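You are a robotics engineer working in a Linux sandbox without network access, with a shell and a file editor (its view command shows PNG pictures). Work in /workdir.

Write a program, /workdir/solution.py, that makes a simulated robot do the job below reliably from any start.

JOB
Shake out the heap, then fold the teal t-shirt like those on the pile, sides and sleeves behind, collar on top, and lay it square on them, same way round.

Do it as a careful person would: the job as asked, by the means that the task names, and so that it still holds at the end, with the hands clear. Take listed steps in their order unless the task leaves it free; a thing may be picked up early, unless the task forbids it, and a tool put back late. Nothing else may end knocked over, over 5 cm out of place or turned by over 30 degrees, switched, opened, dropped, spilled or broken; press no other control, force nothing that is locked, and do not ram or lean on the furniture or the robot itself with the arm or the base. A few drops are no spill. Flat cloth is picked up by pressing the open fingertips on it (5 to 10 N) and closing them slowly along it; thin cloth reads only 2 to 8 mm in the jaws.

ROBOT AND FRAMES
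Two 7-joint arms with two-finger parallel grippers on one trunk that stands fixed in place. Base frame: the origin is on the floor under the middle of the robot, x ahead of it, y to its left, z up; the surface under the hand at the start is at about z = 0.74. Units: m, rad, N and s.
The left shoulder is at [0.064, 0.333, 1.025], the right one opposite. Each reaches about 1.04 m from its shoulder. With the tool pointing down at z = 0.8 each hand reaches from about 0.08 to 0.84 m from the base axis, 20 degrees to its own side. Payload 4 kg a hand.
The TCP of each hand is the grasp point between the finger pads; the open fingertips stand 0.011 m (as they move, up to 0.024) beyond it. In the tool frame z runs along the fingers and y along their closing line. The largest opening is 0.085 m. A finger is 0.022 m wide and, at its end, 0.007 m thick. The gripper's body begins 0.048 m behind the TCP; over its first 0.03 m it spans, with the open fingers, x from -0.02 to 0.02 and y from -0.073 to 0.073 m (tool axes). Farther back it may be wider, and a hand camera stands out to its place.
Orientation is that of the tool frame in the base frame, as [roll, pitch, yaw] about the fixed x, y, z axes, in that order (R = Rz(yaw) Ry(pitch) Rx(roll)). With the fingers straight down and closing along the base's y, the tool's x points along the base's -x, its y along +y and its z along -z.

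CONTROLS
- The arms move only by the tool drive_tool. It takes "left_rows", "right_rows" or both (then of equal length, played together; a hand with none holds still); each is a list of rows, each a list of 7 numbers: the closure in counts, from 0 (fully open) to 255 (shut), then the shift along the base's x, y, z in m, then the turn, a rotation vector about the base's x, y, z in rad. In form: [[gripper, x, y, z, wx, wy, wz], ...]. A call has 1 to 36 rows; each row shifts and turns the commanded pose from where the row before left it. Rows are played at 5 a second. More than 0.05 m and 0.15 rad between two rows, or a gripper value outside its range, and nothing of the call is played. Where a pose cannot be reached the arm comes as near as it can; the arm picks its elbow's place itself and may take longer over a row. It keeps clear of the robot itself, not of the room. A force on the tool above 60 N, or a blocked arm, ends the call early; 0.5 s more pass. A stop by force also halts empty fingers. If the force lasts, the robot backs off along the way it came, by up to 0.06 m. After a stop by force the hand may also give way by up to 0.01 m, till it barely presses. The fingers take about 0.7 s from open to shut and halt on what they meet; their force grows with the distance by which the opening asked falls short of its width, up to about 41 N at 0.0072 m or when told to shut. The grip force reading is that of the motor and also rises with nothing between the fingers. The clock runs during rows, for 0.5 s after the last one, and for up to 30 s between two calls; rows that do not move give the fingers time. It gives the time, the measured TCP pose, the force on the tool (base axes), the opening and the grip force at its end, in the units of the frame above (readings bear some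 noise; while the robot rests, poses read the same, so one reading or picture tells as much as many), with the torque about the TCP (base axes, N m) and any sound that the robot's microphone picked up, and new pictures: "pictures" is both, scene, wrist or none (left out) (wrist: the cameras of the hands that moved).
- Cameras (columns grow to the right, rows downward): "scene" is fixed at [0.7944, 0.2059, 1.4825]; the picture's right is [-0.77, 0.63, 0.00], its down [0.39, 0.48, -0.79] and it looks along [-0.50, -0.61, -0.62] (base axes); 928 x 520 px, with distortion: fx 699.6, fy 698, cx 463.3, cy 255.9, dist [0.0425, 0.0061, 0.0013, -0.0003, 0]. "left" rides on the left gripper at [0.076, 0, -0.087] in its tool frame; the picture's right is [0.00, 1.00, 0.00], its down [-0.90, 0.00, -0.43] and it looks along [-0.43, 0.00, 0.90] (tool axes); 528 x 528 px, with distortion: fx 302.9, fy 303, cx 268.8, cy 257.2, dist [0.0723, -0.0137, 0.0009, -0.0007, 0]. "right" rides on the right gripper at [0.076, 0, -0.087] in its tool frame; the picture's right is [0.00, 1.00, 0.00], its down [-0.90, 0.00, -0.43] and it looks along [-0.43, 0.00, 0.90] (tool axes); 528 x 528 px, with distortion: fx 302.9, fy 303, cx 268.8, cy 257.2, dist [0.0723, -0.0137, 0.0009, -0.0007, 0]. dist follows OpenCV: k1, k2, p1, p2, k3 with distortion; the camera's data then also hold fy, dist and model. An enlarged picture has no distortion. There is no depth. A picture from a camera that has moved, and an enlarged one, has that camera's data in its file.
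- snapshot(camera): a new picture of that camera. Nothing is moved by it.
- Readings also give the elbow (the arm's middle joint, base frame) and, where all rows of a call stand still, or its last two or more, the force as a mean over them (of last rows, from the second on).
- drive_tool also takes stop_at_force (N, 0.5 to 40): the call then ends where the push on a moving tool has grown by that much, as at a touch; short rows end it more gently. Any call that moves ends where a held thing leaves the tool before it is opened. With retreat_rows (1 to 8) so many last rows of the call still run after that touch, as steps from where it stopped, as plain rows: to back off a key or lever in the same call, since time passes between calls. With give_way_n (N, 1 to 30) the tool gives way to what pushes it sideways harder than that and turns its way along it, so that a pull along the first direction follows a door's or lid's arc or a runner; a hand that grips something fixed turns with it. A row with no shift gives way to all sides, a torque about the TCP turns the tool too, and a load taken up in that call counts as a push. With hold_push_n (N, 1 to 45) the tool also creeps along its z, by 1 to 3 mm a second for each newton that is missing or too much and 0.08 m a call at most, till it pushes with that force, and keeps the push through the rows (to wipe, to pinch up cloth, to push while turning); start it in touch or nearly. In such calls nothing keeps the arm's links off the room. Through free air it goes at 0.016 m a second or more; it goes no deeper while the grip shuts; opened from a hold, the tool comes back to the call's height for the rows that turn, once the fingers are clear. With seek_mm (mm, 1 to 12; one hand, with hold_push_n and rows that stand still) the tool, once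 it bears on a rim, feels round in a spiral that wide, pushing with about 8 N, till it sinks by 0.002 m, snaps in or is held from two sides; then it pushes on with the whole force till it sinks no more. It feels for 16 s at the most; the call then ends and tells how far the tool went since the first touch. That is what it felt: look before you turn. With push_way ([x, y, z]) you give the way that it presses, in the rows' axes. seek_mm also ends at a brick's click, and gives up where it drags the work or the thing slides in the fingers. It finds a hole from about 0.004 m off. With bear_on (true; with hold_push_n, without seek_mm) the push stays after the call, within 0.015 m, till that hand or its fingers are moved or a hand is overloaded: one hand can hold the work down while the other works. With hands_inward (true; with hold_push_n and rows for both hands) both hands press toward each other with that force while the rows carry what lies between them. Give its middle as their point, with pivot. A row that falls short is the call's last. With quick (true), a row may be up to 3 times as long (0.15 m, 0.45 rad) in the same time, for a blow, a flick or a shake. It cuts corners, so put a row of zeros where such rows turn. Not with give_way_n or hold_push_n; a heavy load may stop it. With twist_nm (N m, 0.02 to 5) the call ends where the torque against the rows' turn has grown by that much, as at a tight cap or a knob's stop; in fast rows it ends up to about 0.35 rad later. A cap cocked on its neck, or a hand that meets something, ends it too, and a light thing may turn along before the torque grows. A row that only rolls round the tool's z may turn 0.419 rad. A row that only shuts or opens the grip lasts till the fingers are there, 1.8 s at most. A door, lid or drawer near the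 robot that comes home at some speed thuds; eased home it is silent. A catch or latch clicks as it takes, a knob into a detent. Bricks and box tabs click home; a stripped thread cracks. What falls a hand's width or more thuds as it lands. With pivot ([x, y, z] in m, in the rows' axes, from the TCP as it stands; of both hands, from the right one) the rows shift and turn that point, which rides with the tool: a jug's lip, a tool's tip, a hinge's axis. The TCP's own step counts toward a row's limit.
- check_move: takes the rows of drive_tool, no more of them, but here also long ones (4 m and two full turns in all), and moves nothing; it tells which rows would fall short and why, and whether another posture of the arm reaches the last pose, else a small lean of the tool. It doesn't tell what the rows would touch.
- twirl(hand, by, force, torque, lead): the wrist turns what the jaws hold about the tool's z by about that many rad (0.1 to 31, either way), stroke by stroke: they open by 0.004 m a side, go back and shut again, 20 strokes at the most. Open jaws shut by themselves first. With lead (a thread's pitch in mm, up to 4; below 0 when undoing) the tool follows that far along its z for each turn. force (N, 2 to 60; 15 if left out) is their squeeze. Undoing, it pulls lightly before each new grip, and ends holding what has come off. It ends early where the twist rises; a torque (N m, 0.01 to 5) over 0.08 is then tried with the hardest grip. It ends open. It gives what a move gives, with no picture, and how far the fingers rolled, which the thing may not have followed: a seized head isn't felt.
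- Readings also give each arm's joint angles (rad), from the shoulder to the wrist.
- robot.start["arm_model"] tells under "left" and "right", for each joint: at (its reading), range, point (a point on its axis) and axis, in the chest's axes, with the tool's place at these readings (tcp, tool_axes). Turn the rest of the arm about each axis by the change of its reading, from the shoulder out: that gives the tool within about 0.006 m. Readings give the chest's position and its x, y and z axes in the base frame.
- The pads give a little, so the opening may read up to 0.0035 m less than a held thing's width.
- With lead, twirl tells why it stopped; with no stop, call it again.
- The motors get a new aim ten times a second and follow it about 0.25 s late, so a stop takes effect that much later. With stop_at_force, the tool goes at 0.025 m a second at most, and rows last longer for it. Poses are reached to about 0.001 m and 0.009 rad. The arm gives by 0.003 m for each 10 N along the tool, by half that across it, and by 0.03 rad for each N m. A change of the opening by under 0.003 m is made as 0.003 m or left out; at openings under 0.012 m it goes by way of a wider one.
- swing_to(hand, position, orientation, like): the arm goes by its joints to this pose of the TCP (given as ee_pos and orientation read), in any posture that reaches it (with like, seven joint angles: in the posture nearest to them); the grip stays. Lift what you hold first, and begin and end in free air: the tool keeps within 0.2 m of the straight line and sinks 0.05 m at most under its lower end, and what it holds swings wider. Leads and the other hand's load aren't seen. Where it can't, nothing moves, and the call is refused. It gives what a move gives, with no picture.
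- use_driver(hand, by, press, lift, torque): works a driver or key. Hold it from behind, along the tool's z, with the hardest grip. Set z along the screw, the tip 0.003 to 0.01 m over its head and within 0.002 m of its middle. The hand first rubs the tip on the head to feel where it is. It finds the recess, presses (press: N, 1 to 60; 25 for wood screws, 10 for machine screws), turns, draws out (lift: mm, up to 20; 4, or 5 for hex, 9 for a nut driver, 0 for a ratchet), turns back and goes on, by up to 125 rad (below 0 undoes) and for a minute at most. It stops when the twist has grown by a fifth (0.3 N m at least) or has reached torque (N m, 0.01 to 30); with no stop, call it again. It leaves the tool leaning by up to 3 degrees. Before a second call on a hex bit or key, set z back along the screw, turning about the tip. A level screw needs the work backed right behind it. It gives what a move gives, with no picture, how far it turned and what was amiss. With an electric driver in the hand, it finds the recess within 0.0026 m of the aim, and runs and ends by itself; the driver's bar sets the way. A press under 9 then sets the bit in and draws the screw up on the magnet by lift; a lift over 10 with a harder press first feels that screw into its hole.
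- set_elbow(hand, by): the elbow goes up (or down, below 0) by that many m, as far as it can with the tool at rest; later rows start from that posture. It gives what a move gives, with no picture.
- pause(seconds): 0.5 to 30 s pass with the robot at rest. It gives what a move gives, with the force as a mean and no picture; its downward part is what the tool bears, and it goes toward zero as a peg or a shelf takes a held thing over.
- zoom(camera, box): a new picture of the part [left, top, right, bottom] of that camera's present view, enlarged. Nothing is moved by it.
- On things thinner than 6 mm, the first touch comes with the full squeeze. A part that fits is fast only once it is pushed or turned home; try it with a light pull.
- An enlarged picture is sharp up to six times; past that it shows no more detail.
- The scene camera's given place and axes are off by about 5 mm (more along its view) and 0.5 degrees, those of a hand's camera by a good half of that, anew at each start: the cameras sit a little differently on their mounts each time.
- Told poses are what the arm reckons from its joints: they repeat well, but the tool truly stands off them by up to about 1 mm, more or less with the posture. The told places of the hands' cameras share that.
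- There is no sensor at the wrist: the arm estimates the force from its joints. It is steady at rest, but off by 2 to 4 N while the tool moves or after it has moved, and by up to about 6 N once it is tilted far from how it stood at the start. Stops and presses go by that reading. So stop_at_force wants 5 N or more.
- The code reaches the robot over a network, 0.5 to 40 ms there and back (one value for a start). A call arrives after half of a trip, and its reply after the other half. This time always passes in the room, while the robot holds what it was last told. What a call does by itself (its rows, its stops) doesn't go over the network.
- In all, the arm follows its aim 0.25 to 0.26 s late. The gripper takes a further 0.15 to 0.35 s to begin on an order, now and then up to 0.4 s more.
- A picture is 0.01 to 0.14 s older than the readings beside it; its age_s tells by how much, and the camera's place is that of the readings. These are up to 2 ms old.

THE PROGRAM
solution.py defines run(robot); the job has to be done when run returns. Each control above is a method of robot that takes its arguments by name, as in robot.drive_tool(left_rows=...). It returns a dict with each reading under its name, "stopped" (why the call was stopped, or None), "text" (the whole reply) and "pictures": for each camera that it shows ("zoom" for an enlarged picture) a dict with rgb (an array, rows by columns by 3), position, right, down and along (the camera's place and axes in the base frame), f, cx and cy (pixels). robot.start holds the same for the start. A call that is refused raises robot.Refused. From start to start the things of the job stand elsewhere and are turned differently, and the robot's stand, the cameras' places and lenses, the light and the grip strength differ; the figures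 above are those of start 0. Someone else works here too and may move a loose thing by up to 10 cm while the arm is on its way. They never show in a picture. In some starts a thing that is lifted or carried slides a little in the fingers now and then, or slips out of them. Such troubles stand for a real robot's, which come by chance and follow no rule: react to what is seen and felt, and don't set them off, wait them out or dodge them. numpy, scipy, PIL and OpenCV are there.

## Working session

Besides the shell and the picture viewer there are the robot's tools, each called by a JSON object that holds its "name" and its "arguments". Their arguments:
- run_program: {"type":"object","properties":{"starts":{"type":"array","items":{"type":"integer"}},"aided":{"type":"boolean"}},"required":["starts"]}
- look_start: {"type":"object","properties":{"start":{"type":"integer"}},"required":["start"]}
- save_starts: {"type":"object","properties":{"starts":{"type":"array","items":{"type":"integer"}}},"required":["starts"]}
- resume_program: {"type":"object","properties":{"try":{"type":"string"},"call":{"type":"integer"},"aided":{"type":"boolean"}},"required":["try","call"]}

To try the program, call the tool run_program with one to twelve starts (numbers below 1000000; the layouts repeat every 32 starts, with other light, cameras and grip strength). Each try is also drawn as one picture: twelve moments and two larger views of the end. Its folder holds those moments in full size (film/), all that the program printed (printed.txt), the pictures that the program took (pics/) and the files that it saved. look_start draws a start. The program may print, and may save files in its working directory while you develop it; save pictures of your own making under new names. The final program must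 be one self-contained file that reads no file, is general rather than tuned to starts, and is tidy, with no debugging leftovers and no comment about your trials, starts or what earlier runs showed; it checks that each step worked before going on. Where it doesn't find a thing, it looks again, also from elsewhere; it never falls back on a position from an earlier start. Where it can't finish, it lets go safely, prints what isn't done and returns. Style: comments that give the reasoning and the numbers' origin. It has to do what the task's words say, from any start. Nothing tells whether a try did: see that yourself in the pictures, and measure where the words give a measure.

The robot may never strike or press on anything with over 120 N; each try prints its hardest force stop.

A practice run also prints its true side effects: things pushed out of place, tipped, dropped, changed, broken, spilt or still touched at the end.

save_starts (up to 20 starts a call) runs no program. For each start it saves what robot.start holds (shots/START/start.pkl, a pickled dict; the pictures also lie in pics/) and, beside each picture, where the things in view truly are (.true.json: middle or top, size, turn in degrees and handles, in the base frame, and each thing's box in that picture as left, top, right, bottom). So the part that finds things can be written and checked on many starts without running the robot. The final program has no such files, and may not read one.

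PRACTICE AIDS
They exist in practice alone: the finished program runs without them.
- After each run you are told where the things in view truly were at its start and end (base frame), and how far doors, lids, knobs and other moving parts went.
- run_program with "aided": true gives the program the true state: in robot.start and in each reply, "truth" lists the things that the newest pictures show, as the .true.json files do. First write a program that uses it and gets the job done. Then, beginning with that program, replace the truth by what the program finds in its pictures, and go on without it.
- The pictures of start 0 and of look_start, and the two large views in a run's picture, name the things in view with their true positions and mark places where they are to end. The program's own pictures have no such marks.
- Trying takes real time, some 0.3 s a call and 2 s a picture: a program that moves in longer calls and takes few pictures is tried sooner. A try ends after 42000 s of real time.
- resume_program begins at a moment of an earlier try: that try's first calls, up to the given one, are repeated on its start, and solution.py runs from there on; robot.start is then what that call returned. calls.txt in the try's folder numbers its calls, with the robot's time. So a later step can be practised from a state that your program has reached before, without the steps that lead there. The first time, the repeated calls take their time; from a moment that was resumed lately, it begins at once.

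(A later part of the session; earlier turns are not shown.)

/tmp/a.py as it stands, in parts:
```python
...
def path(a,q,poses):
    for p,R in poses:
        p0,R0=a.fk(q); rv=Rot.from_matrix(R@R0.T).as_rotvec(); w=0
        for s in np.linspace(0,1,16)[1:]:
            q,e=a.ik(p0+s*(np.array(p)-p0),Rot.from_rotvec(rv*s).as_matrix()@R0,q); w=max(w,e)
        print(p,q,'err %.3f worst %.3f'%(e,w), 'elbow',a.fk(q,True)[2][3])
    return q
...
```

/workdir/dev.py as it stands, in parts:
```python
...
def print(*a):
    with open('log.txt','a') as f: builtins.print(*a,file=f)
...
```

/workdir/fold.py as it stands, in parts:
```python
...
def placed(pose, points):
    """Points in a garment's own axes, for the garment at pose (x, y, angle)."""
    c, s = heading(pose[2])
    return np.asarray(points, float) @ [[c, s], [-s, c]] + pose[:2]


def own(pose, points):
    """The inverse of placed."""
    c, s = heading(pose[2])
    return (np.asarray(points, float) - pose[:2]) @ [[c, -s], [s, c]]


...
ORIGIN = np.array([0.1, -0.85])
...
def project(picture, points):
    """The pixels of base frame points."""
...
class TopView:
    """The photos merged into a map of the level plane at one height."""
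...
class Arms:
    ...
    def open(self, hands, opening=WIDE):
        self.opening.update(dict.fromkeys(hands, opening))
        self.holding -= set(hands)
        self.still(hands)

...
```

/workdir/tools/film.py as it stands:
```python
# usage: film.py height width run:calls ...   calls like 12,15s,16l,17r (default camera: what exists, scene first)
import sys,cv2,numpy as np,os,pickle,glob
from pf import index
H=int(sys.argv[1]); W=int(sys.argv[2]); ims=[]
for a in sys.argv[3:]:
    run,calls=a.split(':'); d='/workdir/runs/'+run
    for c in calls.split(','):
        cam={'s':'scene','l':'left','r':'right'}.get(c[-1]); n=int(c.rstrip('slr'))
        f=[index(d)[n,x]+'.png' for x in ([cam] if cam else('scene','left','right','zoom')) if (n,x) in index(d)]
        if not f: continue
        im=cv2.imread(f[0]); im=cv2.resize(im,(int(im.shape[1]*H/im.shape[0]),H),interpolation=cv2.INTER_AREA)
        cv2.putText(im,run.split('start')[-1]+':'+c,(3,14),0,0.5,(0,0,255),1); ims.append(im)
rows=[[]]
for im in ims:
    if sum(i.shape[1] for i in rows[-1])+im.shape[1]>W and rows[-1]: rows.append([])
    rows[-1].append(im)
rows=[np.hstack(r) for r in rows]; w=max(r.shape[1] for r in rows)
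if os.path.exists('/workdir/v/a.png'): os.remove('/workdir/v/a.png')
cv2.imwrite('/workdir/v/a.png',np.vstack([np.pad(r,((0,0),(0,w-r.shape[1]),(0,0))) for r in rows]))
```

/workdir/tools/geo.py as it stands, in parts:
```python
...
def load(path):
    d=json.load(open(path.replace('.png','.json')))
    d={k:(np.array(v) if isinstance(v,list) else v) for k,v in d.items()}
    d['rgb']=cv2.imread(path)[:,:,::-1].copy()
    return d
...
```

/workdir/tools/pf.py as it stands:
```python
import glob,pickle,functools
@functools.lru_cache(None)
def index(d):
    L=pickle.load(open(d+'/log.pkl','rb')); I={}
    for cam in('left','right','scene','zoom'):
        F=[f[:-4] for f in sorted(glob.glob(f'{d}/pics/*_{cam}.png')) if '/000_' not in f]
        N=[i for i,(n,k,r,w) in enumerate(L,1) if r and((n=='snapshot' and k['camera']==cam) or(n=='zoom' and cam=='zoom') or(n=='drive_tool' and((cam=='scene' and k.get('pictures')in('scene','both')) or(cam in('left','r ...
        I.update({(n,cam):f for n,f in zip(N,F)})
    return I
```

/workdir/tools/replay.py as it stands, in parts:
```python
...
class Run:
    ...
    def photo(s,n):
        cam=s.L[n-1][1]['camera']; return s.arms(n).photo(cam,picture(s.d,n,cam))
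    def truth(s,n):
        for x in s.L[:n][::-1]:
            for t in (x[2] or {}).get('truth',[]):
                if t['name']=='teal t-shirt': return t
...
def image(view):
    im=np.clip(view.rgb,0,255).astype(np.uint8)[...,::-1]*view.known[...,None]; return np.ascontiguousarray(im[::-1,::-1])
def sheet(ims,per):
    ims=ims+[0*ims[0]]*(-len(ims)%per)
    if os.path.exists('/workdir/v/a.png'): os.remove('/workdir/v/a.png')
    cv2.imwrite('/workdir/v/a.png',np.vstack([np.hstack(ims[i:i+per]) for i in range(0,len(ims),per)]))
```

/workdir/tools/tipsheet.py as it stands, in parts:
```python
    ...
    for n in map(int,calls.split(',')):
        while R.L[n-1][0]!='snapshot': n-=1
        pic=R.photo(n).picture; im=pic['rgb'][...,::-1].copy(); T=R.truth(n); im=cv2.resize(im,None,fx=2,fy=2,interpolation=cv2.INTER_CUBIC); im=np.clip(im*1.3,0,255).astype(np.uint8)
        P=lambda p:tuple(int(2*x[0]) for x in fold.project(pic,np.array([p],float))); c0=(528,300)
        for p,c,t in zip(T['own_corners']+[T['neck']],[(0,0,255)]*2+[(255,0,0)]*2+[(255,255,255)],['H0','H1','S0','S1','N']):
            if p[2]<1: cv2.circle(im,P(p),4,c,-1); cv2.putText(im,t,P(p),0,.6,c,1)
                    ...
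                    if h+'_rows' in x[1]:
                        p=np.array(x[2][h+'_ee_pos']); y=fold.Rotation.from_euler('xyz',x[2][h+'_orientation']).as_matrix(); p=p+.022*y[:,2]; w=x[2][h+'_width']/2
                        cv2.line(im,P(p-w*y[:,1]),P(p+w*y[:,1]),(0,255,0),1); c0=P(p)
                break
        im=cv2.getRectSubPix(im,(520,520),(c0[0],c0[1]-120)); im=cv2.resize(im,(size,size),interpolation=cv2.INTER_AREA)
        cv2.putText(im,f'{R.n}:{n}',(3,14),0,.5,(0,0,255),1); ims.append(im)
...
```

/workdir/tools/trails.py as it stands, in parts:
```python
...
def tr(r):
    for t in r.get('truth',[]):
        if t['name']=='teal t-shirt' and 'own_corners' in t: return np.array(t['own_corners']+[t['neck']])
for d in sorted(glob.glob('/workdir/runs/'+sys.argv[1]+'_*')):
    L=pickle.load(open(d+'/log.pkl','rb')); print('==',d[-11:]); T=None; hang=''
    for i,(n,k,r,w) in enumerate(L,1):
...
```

View /workdir/v/a.png

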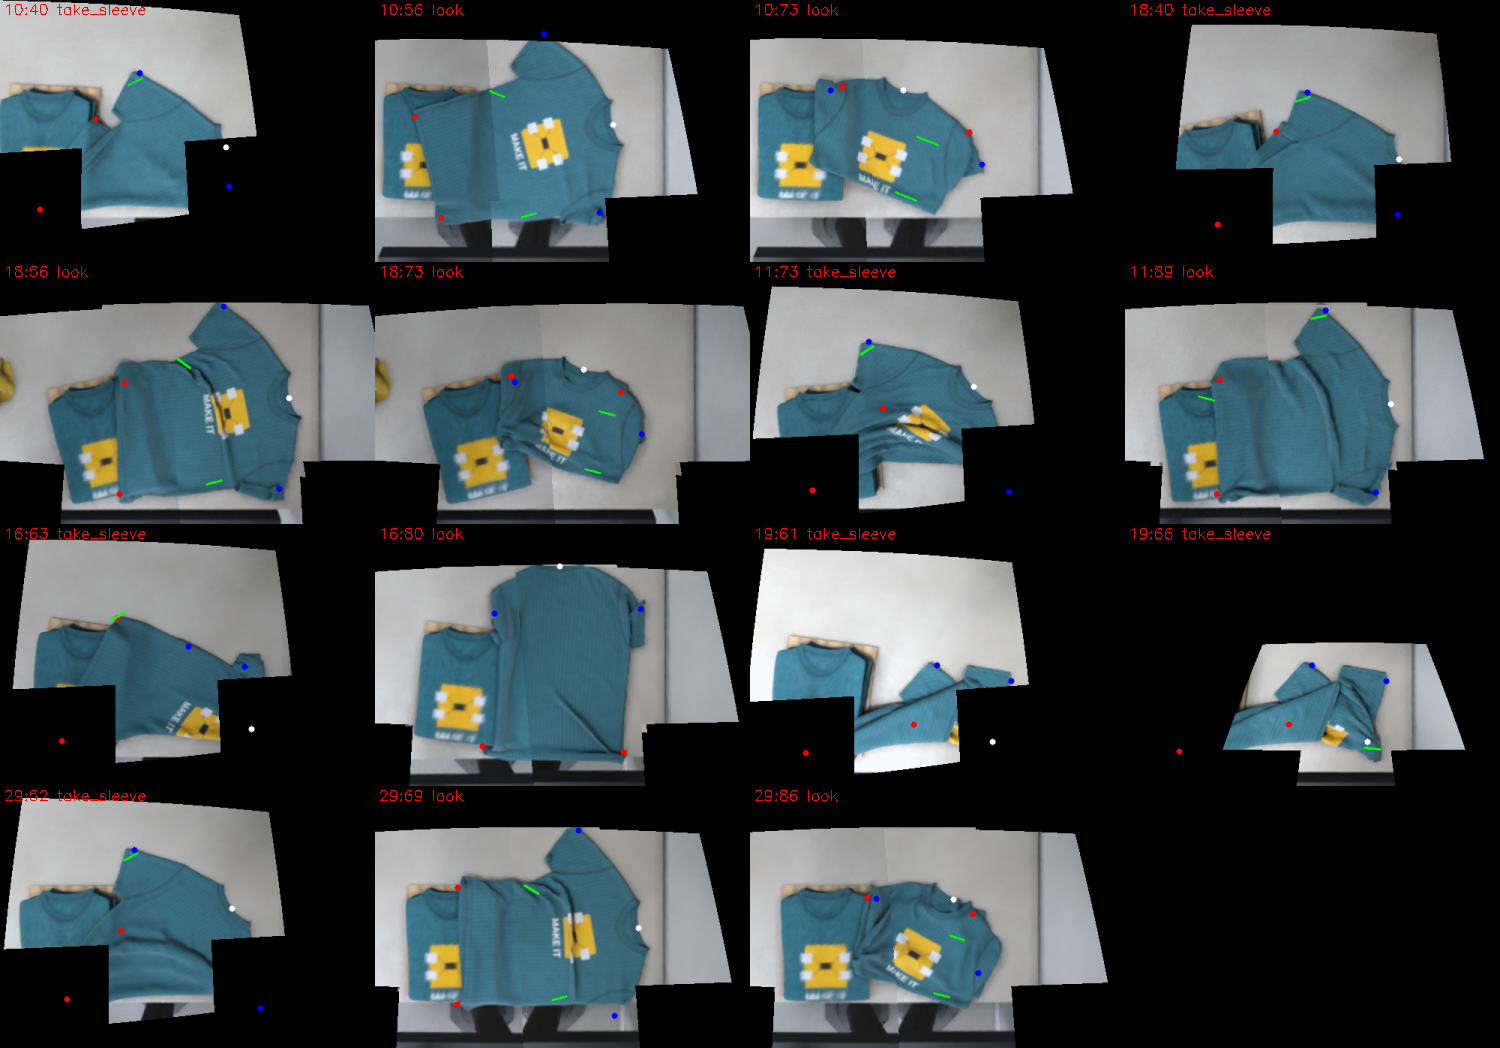

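```bash
cd /workdir/tools; cat > tt.py <<'E'
# usage: tt.py run from to : hands and true corners
import sys,pickle,numpy as np
from scipy.spatial.transform import Rotation as Rot
L=pickle.load(open('/workdir/runs/'+sys.argv[1]+'/log.pkl','rb'))
f=lambda p:'('+' '.join('%.3f'%x for x in p)+')'
for i,(n,k,r,w) in enumerate(L,1):
    if not int(sys.argv[2])<=i<=int(sys.argv[3]) or not r or n=='snapshot': continue
    s=f"{i} {'<'.join(w.split('<')[:2])[:12]:12s}"
    for h in('left','right'):
        p=np.array(r[h+'_ee_pos'])+Rot.from_euler('xyz',r[h+'_orientation']).apply([0,0,.022]); s+=f" {h[0]}{f(p)}w{r[h+'_width']*1e3:.0f} F{'/'.join('%.0f'%x for x in r[h+'_contact_force'])}"
    for t in r.get('truth',[]):
        if t['name']=='teal t-shirt' and 'own_corners' in t: s+=' '+''.join(a+f(p) for a,p in zip(['H','H','S','S','N'],t['own_corners']+[t['neck']])).replace('0.','.')
    print(s)
E
for a in "10 44 52" "18 44 52" "29 57 65" "11 77 85"; do set -- $a; echo == $1; python tt.py 013_start$1 $2 $3; done; python film.py 200 1500 013_start10:46,47,48,49 013_start18:46,47,48,49 013_start29:59,60,61,62 013_start11:79,80,81,82
```

```text
== 10
44 shut<pinch   l(0.368 0.345 0.805)w4 F0/-3/0 r(0.753 0.021 0.747)w5 F1/-1/8 H(.625 .155 .782)H(.324 .339 .805)S(.774 .019 .745)S(.402 -.290 .741)N(.536 -.274 .742)
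45 move<lay     l(0.582 0.300 1.177)w4 F-1/-1/-0 r(0.783 -0.114 1.137)w5 F3/-0/-0 H(.565 .384 .831)H(.540 .312 1.165)S(.804 -.121 1.137)S(.544 -.132 .741)N(.712 -.191 .792)
46 move<lay     l(0.820 0.248 1.510)w4 F-3/2/-2 r(0.820 -0.259 1.511)w5 F1/1/1 H(.895 .314 1.154)H(.817 .264 1.468)S(.832 -.274 1.521)S(.835 -.056 .854)N(.817 -.286 1.141)
47 move<shake   l(0.818 0.249 1.514)w4 F-2/1/-2 r(0.818 -0.260 1.513)w5 F1/1/1 H(.829 .364 1.157)H(.813 .264 1.470)S(.830 -.275 1.524)S(.830 -.047 .849)N(.827 -.289 1.140)
48 move<carry   l(0.998 0.249 1.410)w4 F-3/0/-2 r(1.000 -0.259 1.405)w5 F3/2/1 H(.982 .363 1.057)H(.999 .262 1.366)S(1.010 -.273 1.418)S(.973 -.035 .744)N(.989 -.280 1.032)
49 move<carry   l(0.658 0.248 1.117)w4 F0/-1/-0 r(0.659 -0.260 1.116)w5 F2/-0/1 H(.640 .338 .790)H(.614 .259 1.105)S(.674 -.273 1.108)S(.983 -.057 .747)N(.713 -.309 .777)
50 move<carry   l(0.307 0.248 0.788)w4 F-1/-2/1 r(0.307 -0.260 0.788)w5 F2/-2/-0 H(.632 .339 .790)H(.263 .259 .781)S(.321 -.273 .778)S(.908 -.091 .749)N(.606 -.320 .742)
51 still<open   l(0.310 0.249 0.783)w35 F-0/0/-0 r(0.307 -0.259 0.789)w35 F2/-2/0 H(.632 .339 .790)H(.296 .252 .696)S(.314 -.277 .765)S(.908 -.091 .749)N(.606 -.320 .742)
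52 move<release l(0.307 0.248 0.890)w35 F-1/2/-0 r(0.307 -0.259 0.890)w35 F2/-0/-1 H(.632 .339 .790)H(.296 .252 .696)S(.314 -.277 .765)S(.908 -.091 .749)N(.606 -.320 .742)
== 18
44 shut<pinch   l(0.281 0.162 0.805)w4 F-0/-0/1 r(0.692 -0.119 0.744)w5 F-3/1/9 H(.584 -.032 .742)H(.272 .163 .807)S(.711 -.115 .741)S(.308 -.435 .741)N(.501 -.432 .746)
45 move<lay     l(0.526 0.115 1.165)w4 F-1/-2/-2 r(0.748 -0.269 1.126)w5 F0/1/0 H(.603 .049 .788)H(.518 .116 1.167)S(.767 -.269 1.129)S(.445 -.305 .741)N(.689 -.381 .785)
46 move<lay     l(0.819 0.060 1.510)w4 F2/5/-3 r(0.820 -0.443 1.510)w5 F-3/2/-1 H(.850 .099 1.099)H(.816 .059 1.503)S(.828 -.447 1.527)S(.810 -.257 .841)N(.794 -.464 1.141)
47 move<shake   l(0.820 0.059 1.509)w4 F3/4/-2 r(0.821 -0.443 1.508)w5 F-2/2/-0 H(.814 .093 1.097)H(.817 .058 1.502)S(.829 -.448 1.525)S(.808 -.250 .834)N(.808 -.467 1.138)
48 move<carry   l(0.950 0.059 1.409)w4 F0/4/-3 r(0.949 -0.444 1.411)w5 F-3/2/1 H(.929 .078 .999)H(.948 .058 1.402)S(.955 -.448 1.429)S(.943 -.251 .741)N(.922 -.474 1.041)
49 move<carry   l(0.611 0.060 1.115)w4 F-0/-2/-1 r(0.611 -0.443 1.115)w5 F-1/3/2 H(.626 .067 .764)H(.603 .061 1.116)S(.628 -.449 1.110)S(.935 -.249 .742)N(.654 -.485 .766)
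50 move<carry   l(0.260 0.060 0.804)w4 F0/-1/0 r(0.261 -0.443 0.790)w5 F-2/2/-1 H(.620 .057 .768)H(.252 .060 .806)S(.279 -.449 .783)S(.874 -.273 .742)N(.570 -.491 .742)
51 still<open   l(0.260 0.060 0.805)w35 F-1/0/-1 r(0.261 -0.442 0.790)w35 F-3/2/-1 H(.620 .057 .768)H(.245 .067 .790)S(.266 -.458 .753)S(.874 -.273 .742)N(.570 -.491 .742)
52 move<release l(0.260 0.059 0.904)w35 F-1/1/-0 r(0.260 -0.444 0.891)w35 F-2/0/1 H(.620 .057 .768)H(.248 .073 .759)S(.266 -.458 .753)S(.874 -.273 .742)N(.570 -.491 .742)
== 29
57 shut<pinch   l(0.323 0.253 0.804)w3 F-0/-0/-1 r(0.788 0.037 0.748)w4 F0/1/10 H(.539 .069 .750)H(.311 .250 .790)S(.805 .038 .744)S(.283 -.397 .731)N(.620 -.289 .743)
58 move<lay     l(0.548 0.219 1.165)w3 F-1/0/-2 r(0.800 -0.136 1.124)w4 F-1/2/1 H(.537 .105 .822)H(.528 .230 1.148)S(.817 -.140 1.124)S(.377 -.277 .750)N(.742 -.252 .787)
59 move<lay     l(0.820 0.178 1.509)w3 F0/-1/-0 r(0.820 -0.338 1.508)w4 F-3/3/-0 H(.819 .156 1.091)H(.815 .192 1.492)S(.830 -.349 1.517)S(.802 -.152 .828)N(.821 -.371 1.136)
60 move<shake   l(0.820 0.177 1.510)w3 F0/-1/-1 r(0.818 -0.339 1.514)w4 F-3/2/-1 H(.826 .203 1.067)H(.818 .193 1.493)S(.828 -.350 1.524)S(.799 -.157 .831)N(.814 -.375 1.141)
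61 move<carry   l(0.952 0.177 1.411)w3 F1/-1/2 r(0.954 -0.339 1.407)w4 F-3/2/-0 H(.907 .205 .972)H(.950 .193 1.394)S(.962 -.350 1.417)S(.970 -.138 .741)N(.922 -.367 1.035)
62 move<carry   l(0.614 0.177 1.113)w3 F-1/0/-2 r(0.614 -0.338 1.114)w4 F0/1/-1 H(.713 .194 .742)H(.592 .190 1.095)S(.625 -.350 1.104)S(.947 -.153 .741)N(.662 -.392 .779)
63 move<carry   l(0.262 0.178 0.791)w3 F-0/1/-1 r(0.264 -0.338 0.790)w4 F-0/1/-1 H(.684 .197 .781)H(.262 .194 .790)S(.274 -.350 .778)S(.875 -.205 .741)N(.551 -.408 .742)
64 still<open   l(0.263 0.177 0.790)w35 F-0/0/-1 r(0.263 -0.337 0.790)w35 F1/-0/-0 H(.684 .197 .781)H(.295 .198 .743)S(.268 -.325 .634)S(.874 -.205 .741)N(.549 -.407 .742)
65 move<release l(0.262 0.177 0.890)w35 F-1/-0/0 r(0.263 -0.338 0.890)w35 F-2/1/-1 H(.684 .197 .781)H(.295 .198 .743)S(.257 -.326 .637)S(.874 -.205 .741)N(.549 -.407 .742)
== 11
77 shut<pinch   l(0.280 0.250 0.805)w4 F2/-0/1 r(0.728 0.083 0.747)w4 F0/2/10 H(.262 .264 .811)H(.533 .032 .742)S(.264 -.392 .741)S(.752 .093 .743)N(.612 -.263 .742)
78 move<lay     l(0.525 0.200 1.164)w4 F-0/2/-2 r(0.767 -0.112 1.124)w4 F-1/3/-2 H(.499 .216 1.166)H(.590 .094 .794)S(.356 -.255 .749)S(.793 -.112 1.127)N(.720 -.225 .789)
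79 move<lay     l(0.820 0.139 1.511)w4 F2/-4/2 r(0.820 -0.342 1.511)w4 F1/4/-5 H(.813 .152 1.481)H(.794 .145 1.127)S(.805 -.135 .844)S(.831 -.353 1.528)N(.840 -.367 1.141)
80 move<shake   l(0.820 0.139 1.508)w4 F0/-3/-0 r(0.820 -0.342 1.508)w4 F-1/4/-4 H(.814 .153 1.478)H(.817 .156 1.118)S(.794 -.127 .843)S(.831 -.353 1.525)N(.826 -.366 1.136)
81 move<carry   l(0.949 0.139 1.413)w4 F1/-4/0 r(0.949 -0.343 1.413)w4 F0/5/-6 H(.946 .152 1.383)H(.932 .159 1.026)S(.912 -.134 .745)S(.957 -.355 1.431)N(.952 -.370 1.042)
82 move<carry   l(0.611 0.140 1.114)w3 F1/1/-2 r(0.613 -0.343 1.112)w4 F0/4/2 H(.583 .157 1.114)H(.673 .154 .742)S(.909 -.137 .741)S(.633 -.354 1.103)N(.645 -.390 .779)
83 move<carry   l(0.261 0.139 0.802)w3 F2/0/0 r(0.259 -0.342 0.790)w4 F1/4/2 H(.236 .155 .809)H(.628 .157 .748)S(.861 -.195 .741)S(.279 -.353 .779)N(.549 -.413 .742)
84 still<open   l(0.261 0.139 0.802)w35 F1/1/0 r(0.259 -0.342 0.790)w35 F0/3/3 H(.247 .163 .790)H(.628 .157 .748)S(.861 -.195 .741)S(.253 -.363 .768)N(.549 -.413 .742)
85 move<release l(0.260 0.139 0.904)w35 F0/1/-1 r(0.260 -0.343 0.891)w35 F1/3/-2 H(.248 .166 .784)H(.628 .157 .748)S(.861 -.195 .741)S(.253 -.363 .768)N(.549 -.413 .742)
```

View /workdir/v/a.png

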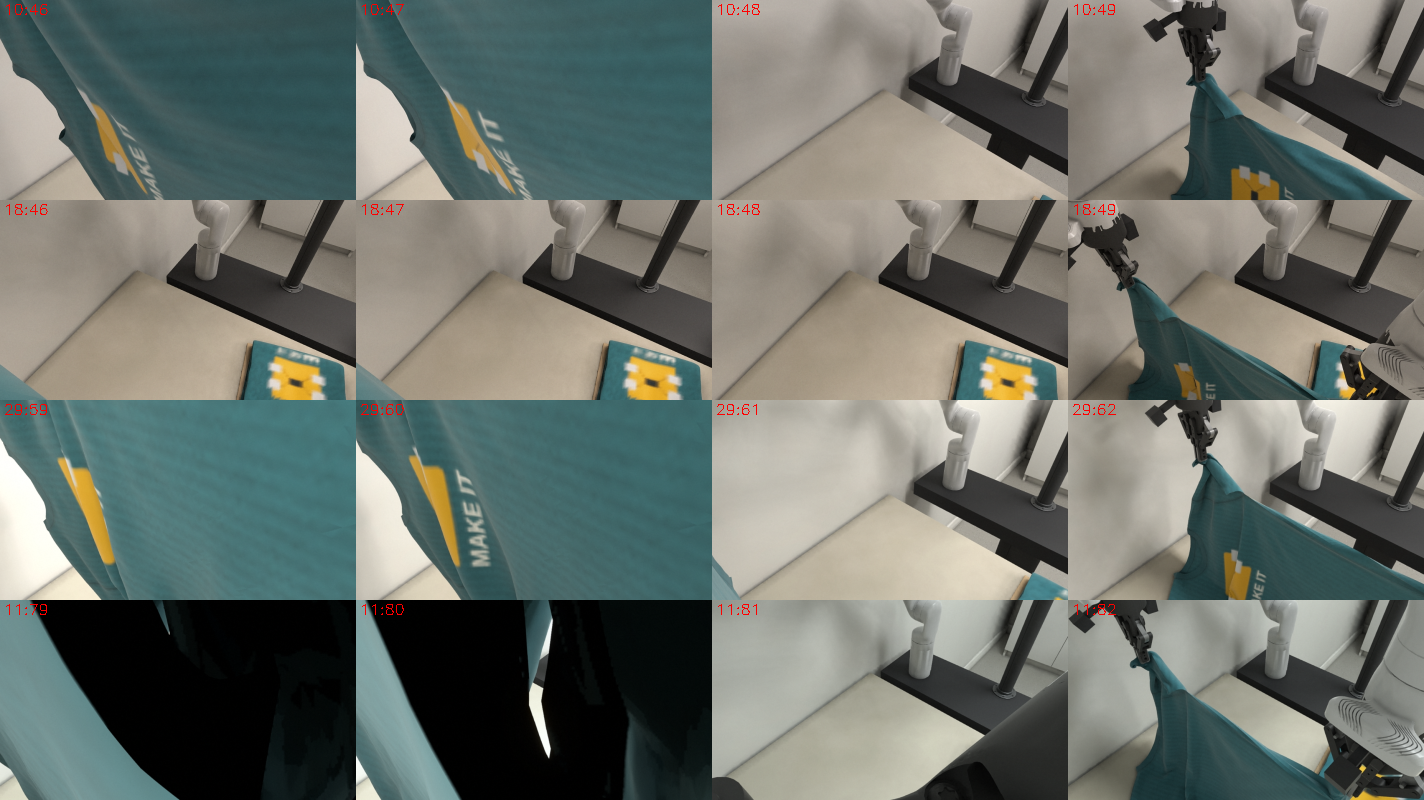

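```bash
cd /workdir/tools; cat > /tmp/h.py <<'E'
import sys; sys.path.insert(0,'/workdir/tools')
from replay import *
ims=[]
for name in('013_start0','013_start10','013_start19','013_start1'):
    R=Run(name); pic=R.photo(7).picture; im=cv2.resize(pic['rgb'][...,::-1].copy(),None,fx=2,fy=2,interpolation=cv2.INTER_CUBIC); T=R.truth(7); im=np.clip(im*1.3,0,255).astype(np.uint8)
    P=lambda p:tuple(int(2*x[0]) for x in fold.project(pic,np.array([p],float)))
    for p,c,t in zip(T['own_corners']+[T['neck']],[(0,0,255)]*2+[(255,0,0)]*2+[(255,255,255)],['H0','H1','S0','S1','N']): cv2.circle(im,P(p),3,c,-1); cv2.putText(im,t,P(p),0,.6,c,1)
    ims.append(cv2.getRectSubPix(im,(600,600),P(T['centre'])))
sheet(ims,2)
E
python /tmp/h.py; cp ../v/a.png ../v/b.png; cat > /tmp/m.py <<'E'
import sys; sys.path.insert(0,'/workdir/tools')
from replay import *
R=Run('013_start10'); v=fold.TopView([R.photo(57)],.744); im=image(v); T=R.truth(57)
pose=np.array([.545,-.094,-75.5]); print(fold.own(pose,np.array(T['own_corners']+[T['neck']])[:,:2]).round(3))
im=cv2.resize(im,None,fx=3,fy=3,interpolation=cv2.INTER_CUBIC)
P=lambda p:(int(3*(.5+(fold.ORIGIN[1]+599*fold.CELL-p[1])/fold.CELL)),int(3*(.5+(fold.ORIGIN[0]+399*fold.CELL-p[0])/fold.CELL)))
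cv2.polylines(im,[np.array([P(p) for p in fold.placed(pose,fold.SHIRT)])],True,(0,0,255),1)
cv2.imwrite('/workdir/v/a.png',im[150:1050,300:1400])
E
python /tmp/m.py
```

```text
[[-0.397  0.193]
 [-0.397 -0.154]
 [ 0.119 -0.269]
 [ 0.088  0.352]
 [ 0.234  0.002]]
```

View /workdir/v/b.png

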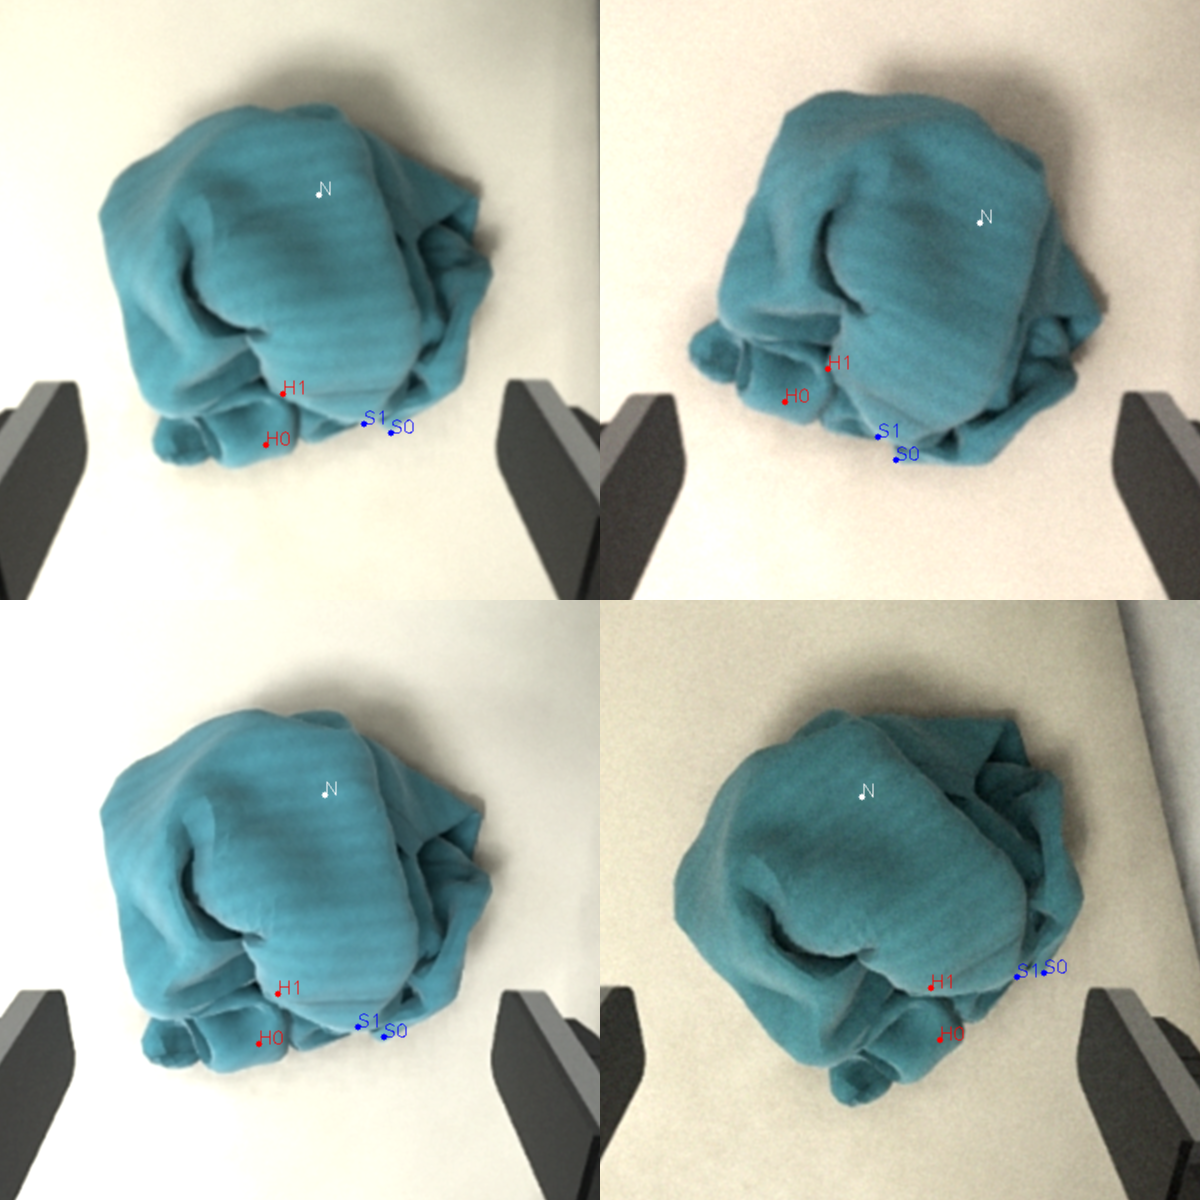

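View /workdir/v/a.png

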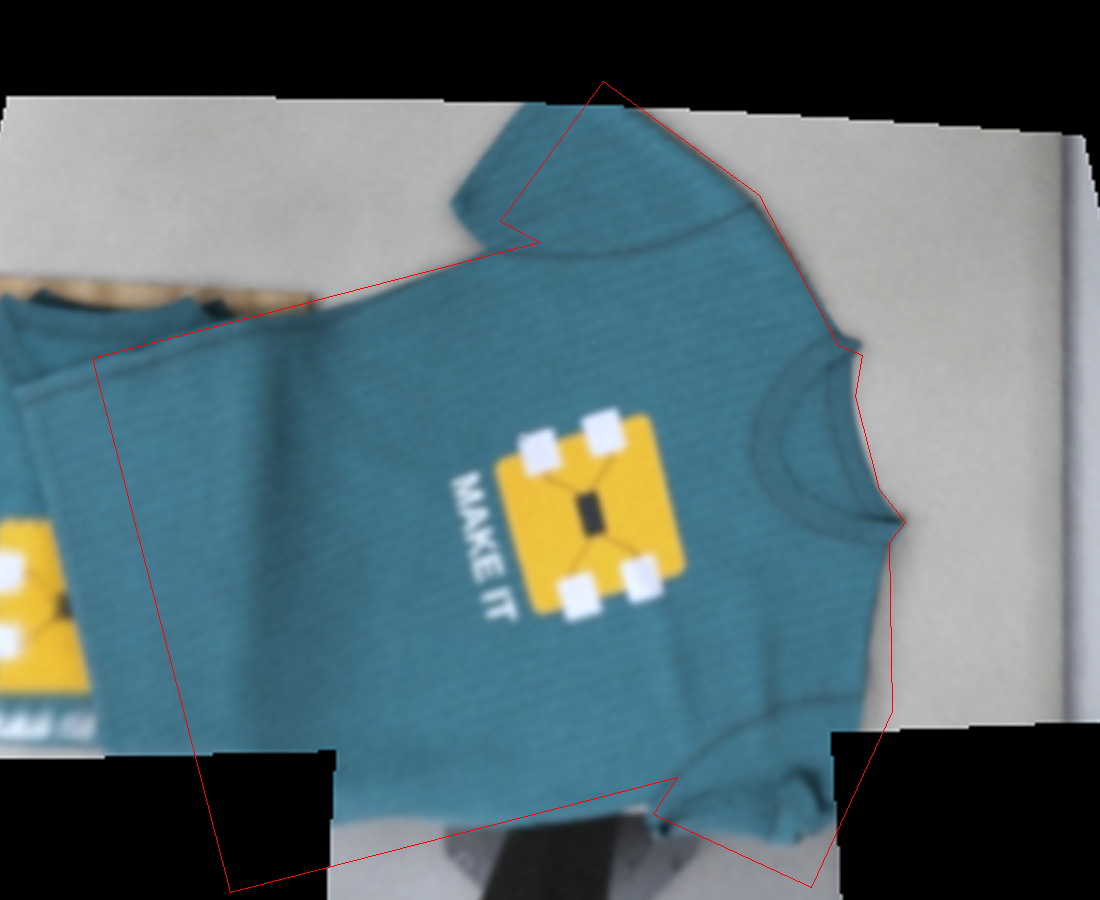

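```bash
cd /workdir/tools; cat > own.py <<'E'
# usage: own.py per scale run:call:x:y:angle[:z] ... : view in the garment's axes with a 5 cm grid and the outline
from replay import *
per,k=int(sys.argv[1]),float(sys.argv[2]); ims=[]
for a in sys.argv[3:]:
    name,calls,*p=a.split(':'); R=Run(name); p=list(map(float,p)); pose=np.array(p[:3]); z=p[3] if len(p)>3 else .744
    g=np.stack(np.meshgrid(np.arange(.3,-.46,-1/k),np.arange(.4,-.4,-1/k),indexing='ij'),-1); W=np.dstack([fold.placed(pose,g),np.full(g.shape[:2],z)])
    im=None
    for n in map(int,calls.split(',')):
        ph=R.photo(n); u,v=fold.project(ph.picture,W); x=cv2.remap(np.clip(ph.rgb*1.2,0,255).astype(np.uint8)[...,::-1].copy(),u,v,cv2.INTER_CUBIC); ok=cv2.remap(ph.clear,u,v,0)>0
        if im is None: im=x
        else: im[ok]=x[ok]
    P=lambda q:(int(round((.4-q[1])*k)),int(round((.3-q[0])*k)))
    for x in np.arange(-.45,.3,.05):
        for y in np.arange(-.35,.4,.05): cv2.circle(im,P((x,y)),1 if abs(x)>.01 and abs(y)>.01 else 2,(0,0,0),-1)
    cv2.polylines(im,[np.array([P(q) for q in fold.SHIRT])],True,(0,0,255),1); T=R.truth(n)
    if T:
        C=fold.own(pose,np.array(T['own_corners']+[T['neck']])[:,:2]); print(a,C.round(3).tolist())
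        for q in C: cv2.circle(im,P(q),3,(255,0,255),-1)
    cv2.putText(im,a[4:20],(3,14),0,.5,(0,0,255),1); ims.append(im)
sheet(ims,per)
E
python own.py 3 620 013_start10:57:.545:-.094:-75.5 013_start18:57:.516:-.26:-75.5 013_start29:70:.533:-.165:-75.3 013_start11:90:.509:-.161:-75.7 013_start16:81:.607:-.136:-2 013_start10:74,73:.502:.036:-22:.75
```

```text
013_start10:57:.545:-.094:-75.5 [[-0.397, 0.193], [-0.397, -0.154], [0.119, -0.269], [0.088, 0.352], [0.234, 0.002]]
013_start18:57:.516:-.26:-75.5 [[-0.281, 0.18], [-0.389, -0.176], [0.129, -0.292], [0.102, 0.343], [0.237, -0.006]]
013_start29:70:.533:-.165:-75.3 [[-0.312, 0.238], [-0.412, -0.138], [0.086, -0.308], [0.125, 0.32], [0.238, -0.046]]
013_start11:90:.509:-.161:-75.7 [[-0.381, -0.172], [-0.279, 0.194], [0.12, 0.333], [0.133, -0.298], [0.254, -0.023]]
013_start16:81:.607:-.136:-2 [[-0.337, -0.232], [-0.334, 0.239], [0.11, 0.213], [0.142, -0.273], [0.274, 0.002]]
013_start10:74,73:.502:.036:-22:.75 [[0.168, 0.205], [0.184, -0.243], [0.101, -0.324], [0.14, 0.238], [0.232, 0.014]]
```

View /workdir/v/a.png

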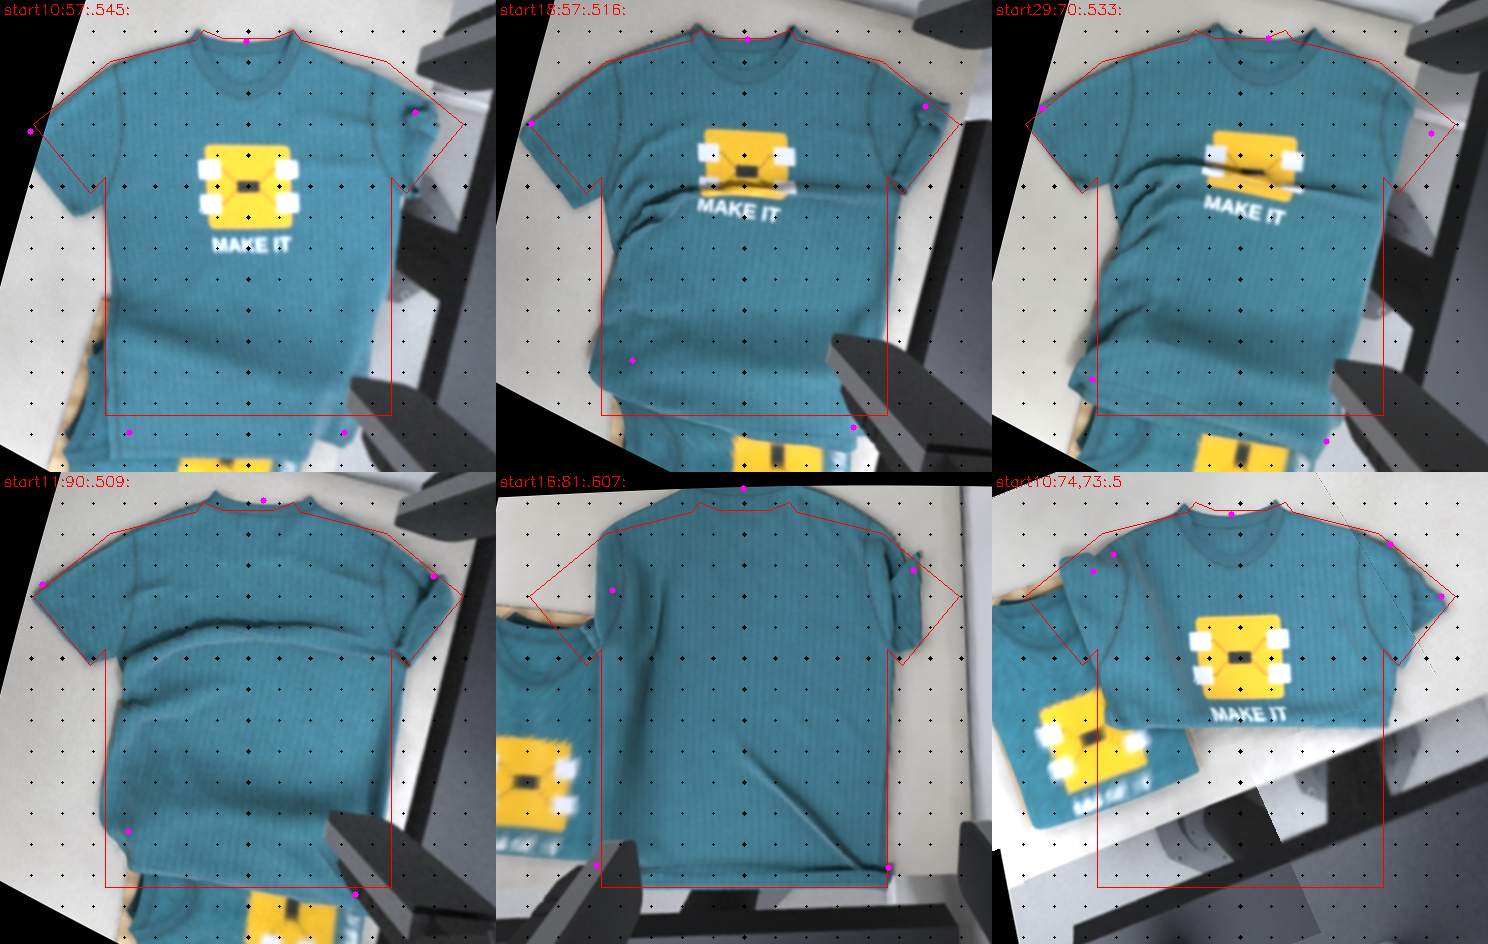

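```bash
cd /workdir/tools; sed -i 's/im=cv2.getRectSubPix(im,(520,520),(c0\[0\],c0\[1\]-120))/im=cv2.getRectSubPix(im,(300,300),(c0[0],c0[1]-50))/' tipsheet.py; python tipsheet.py 5 300 013_start0:19 013_start1:19 013_start2:19 013_start10:19 013_start11:19 013_start16:19 013_start18:19 013_start19:19 013_start20:19 013_start27:19 013_start29:19 013_start31:19 013_start11:41,63 013_start16:42 013_start19:41 013_start20:94 013_start27:41 013_start29:42 013_start31:64
```

```text
(no output)
```

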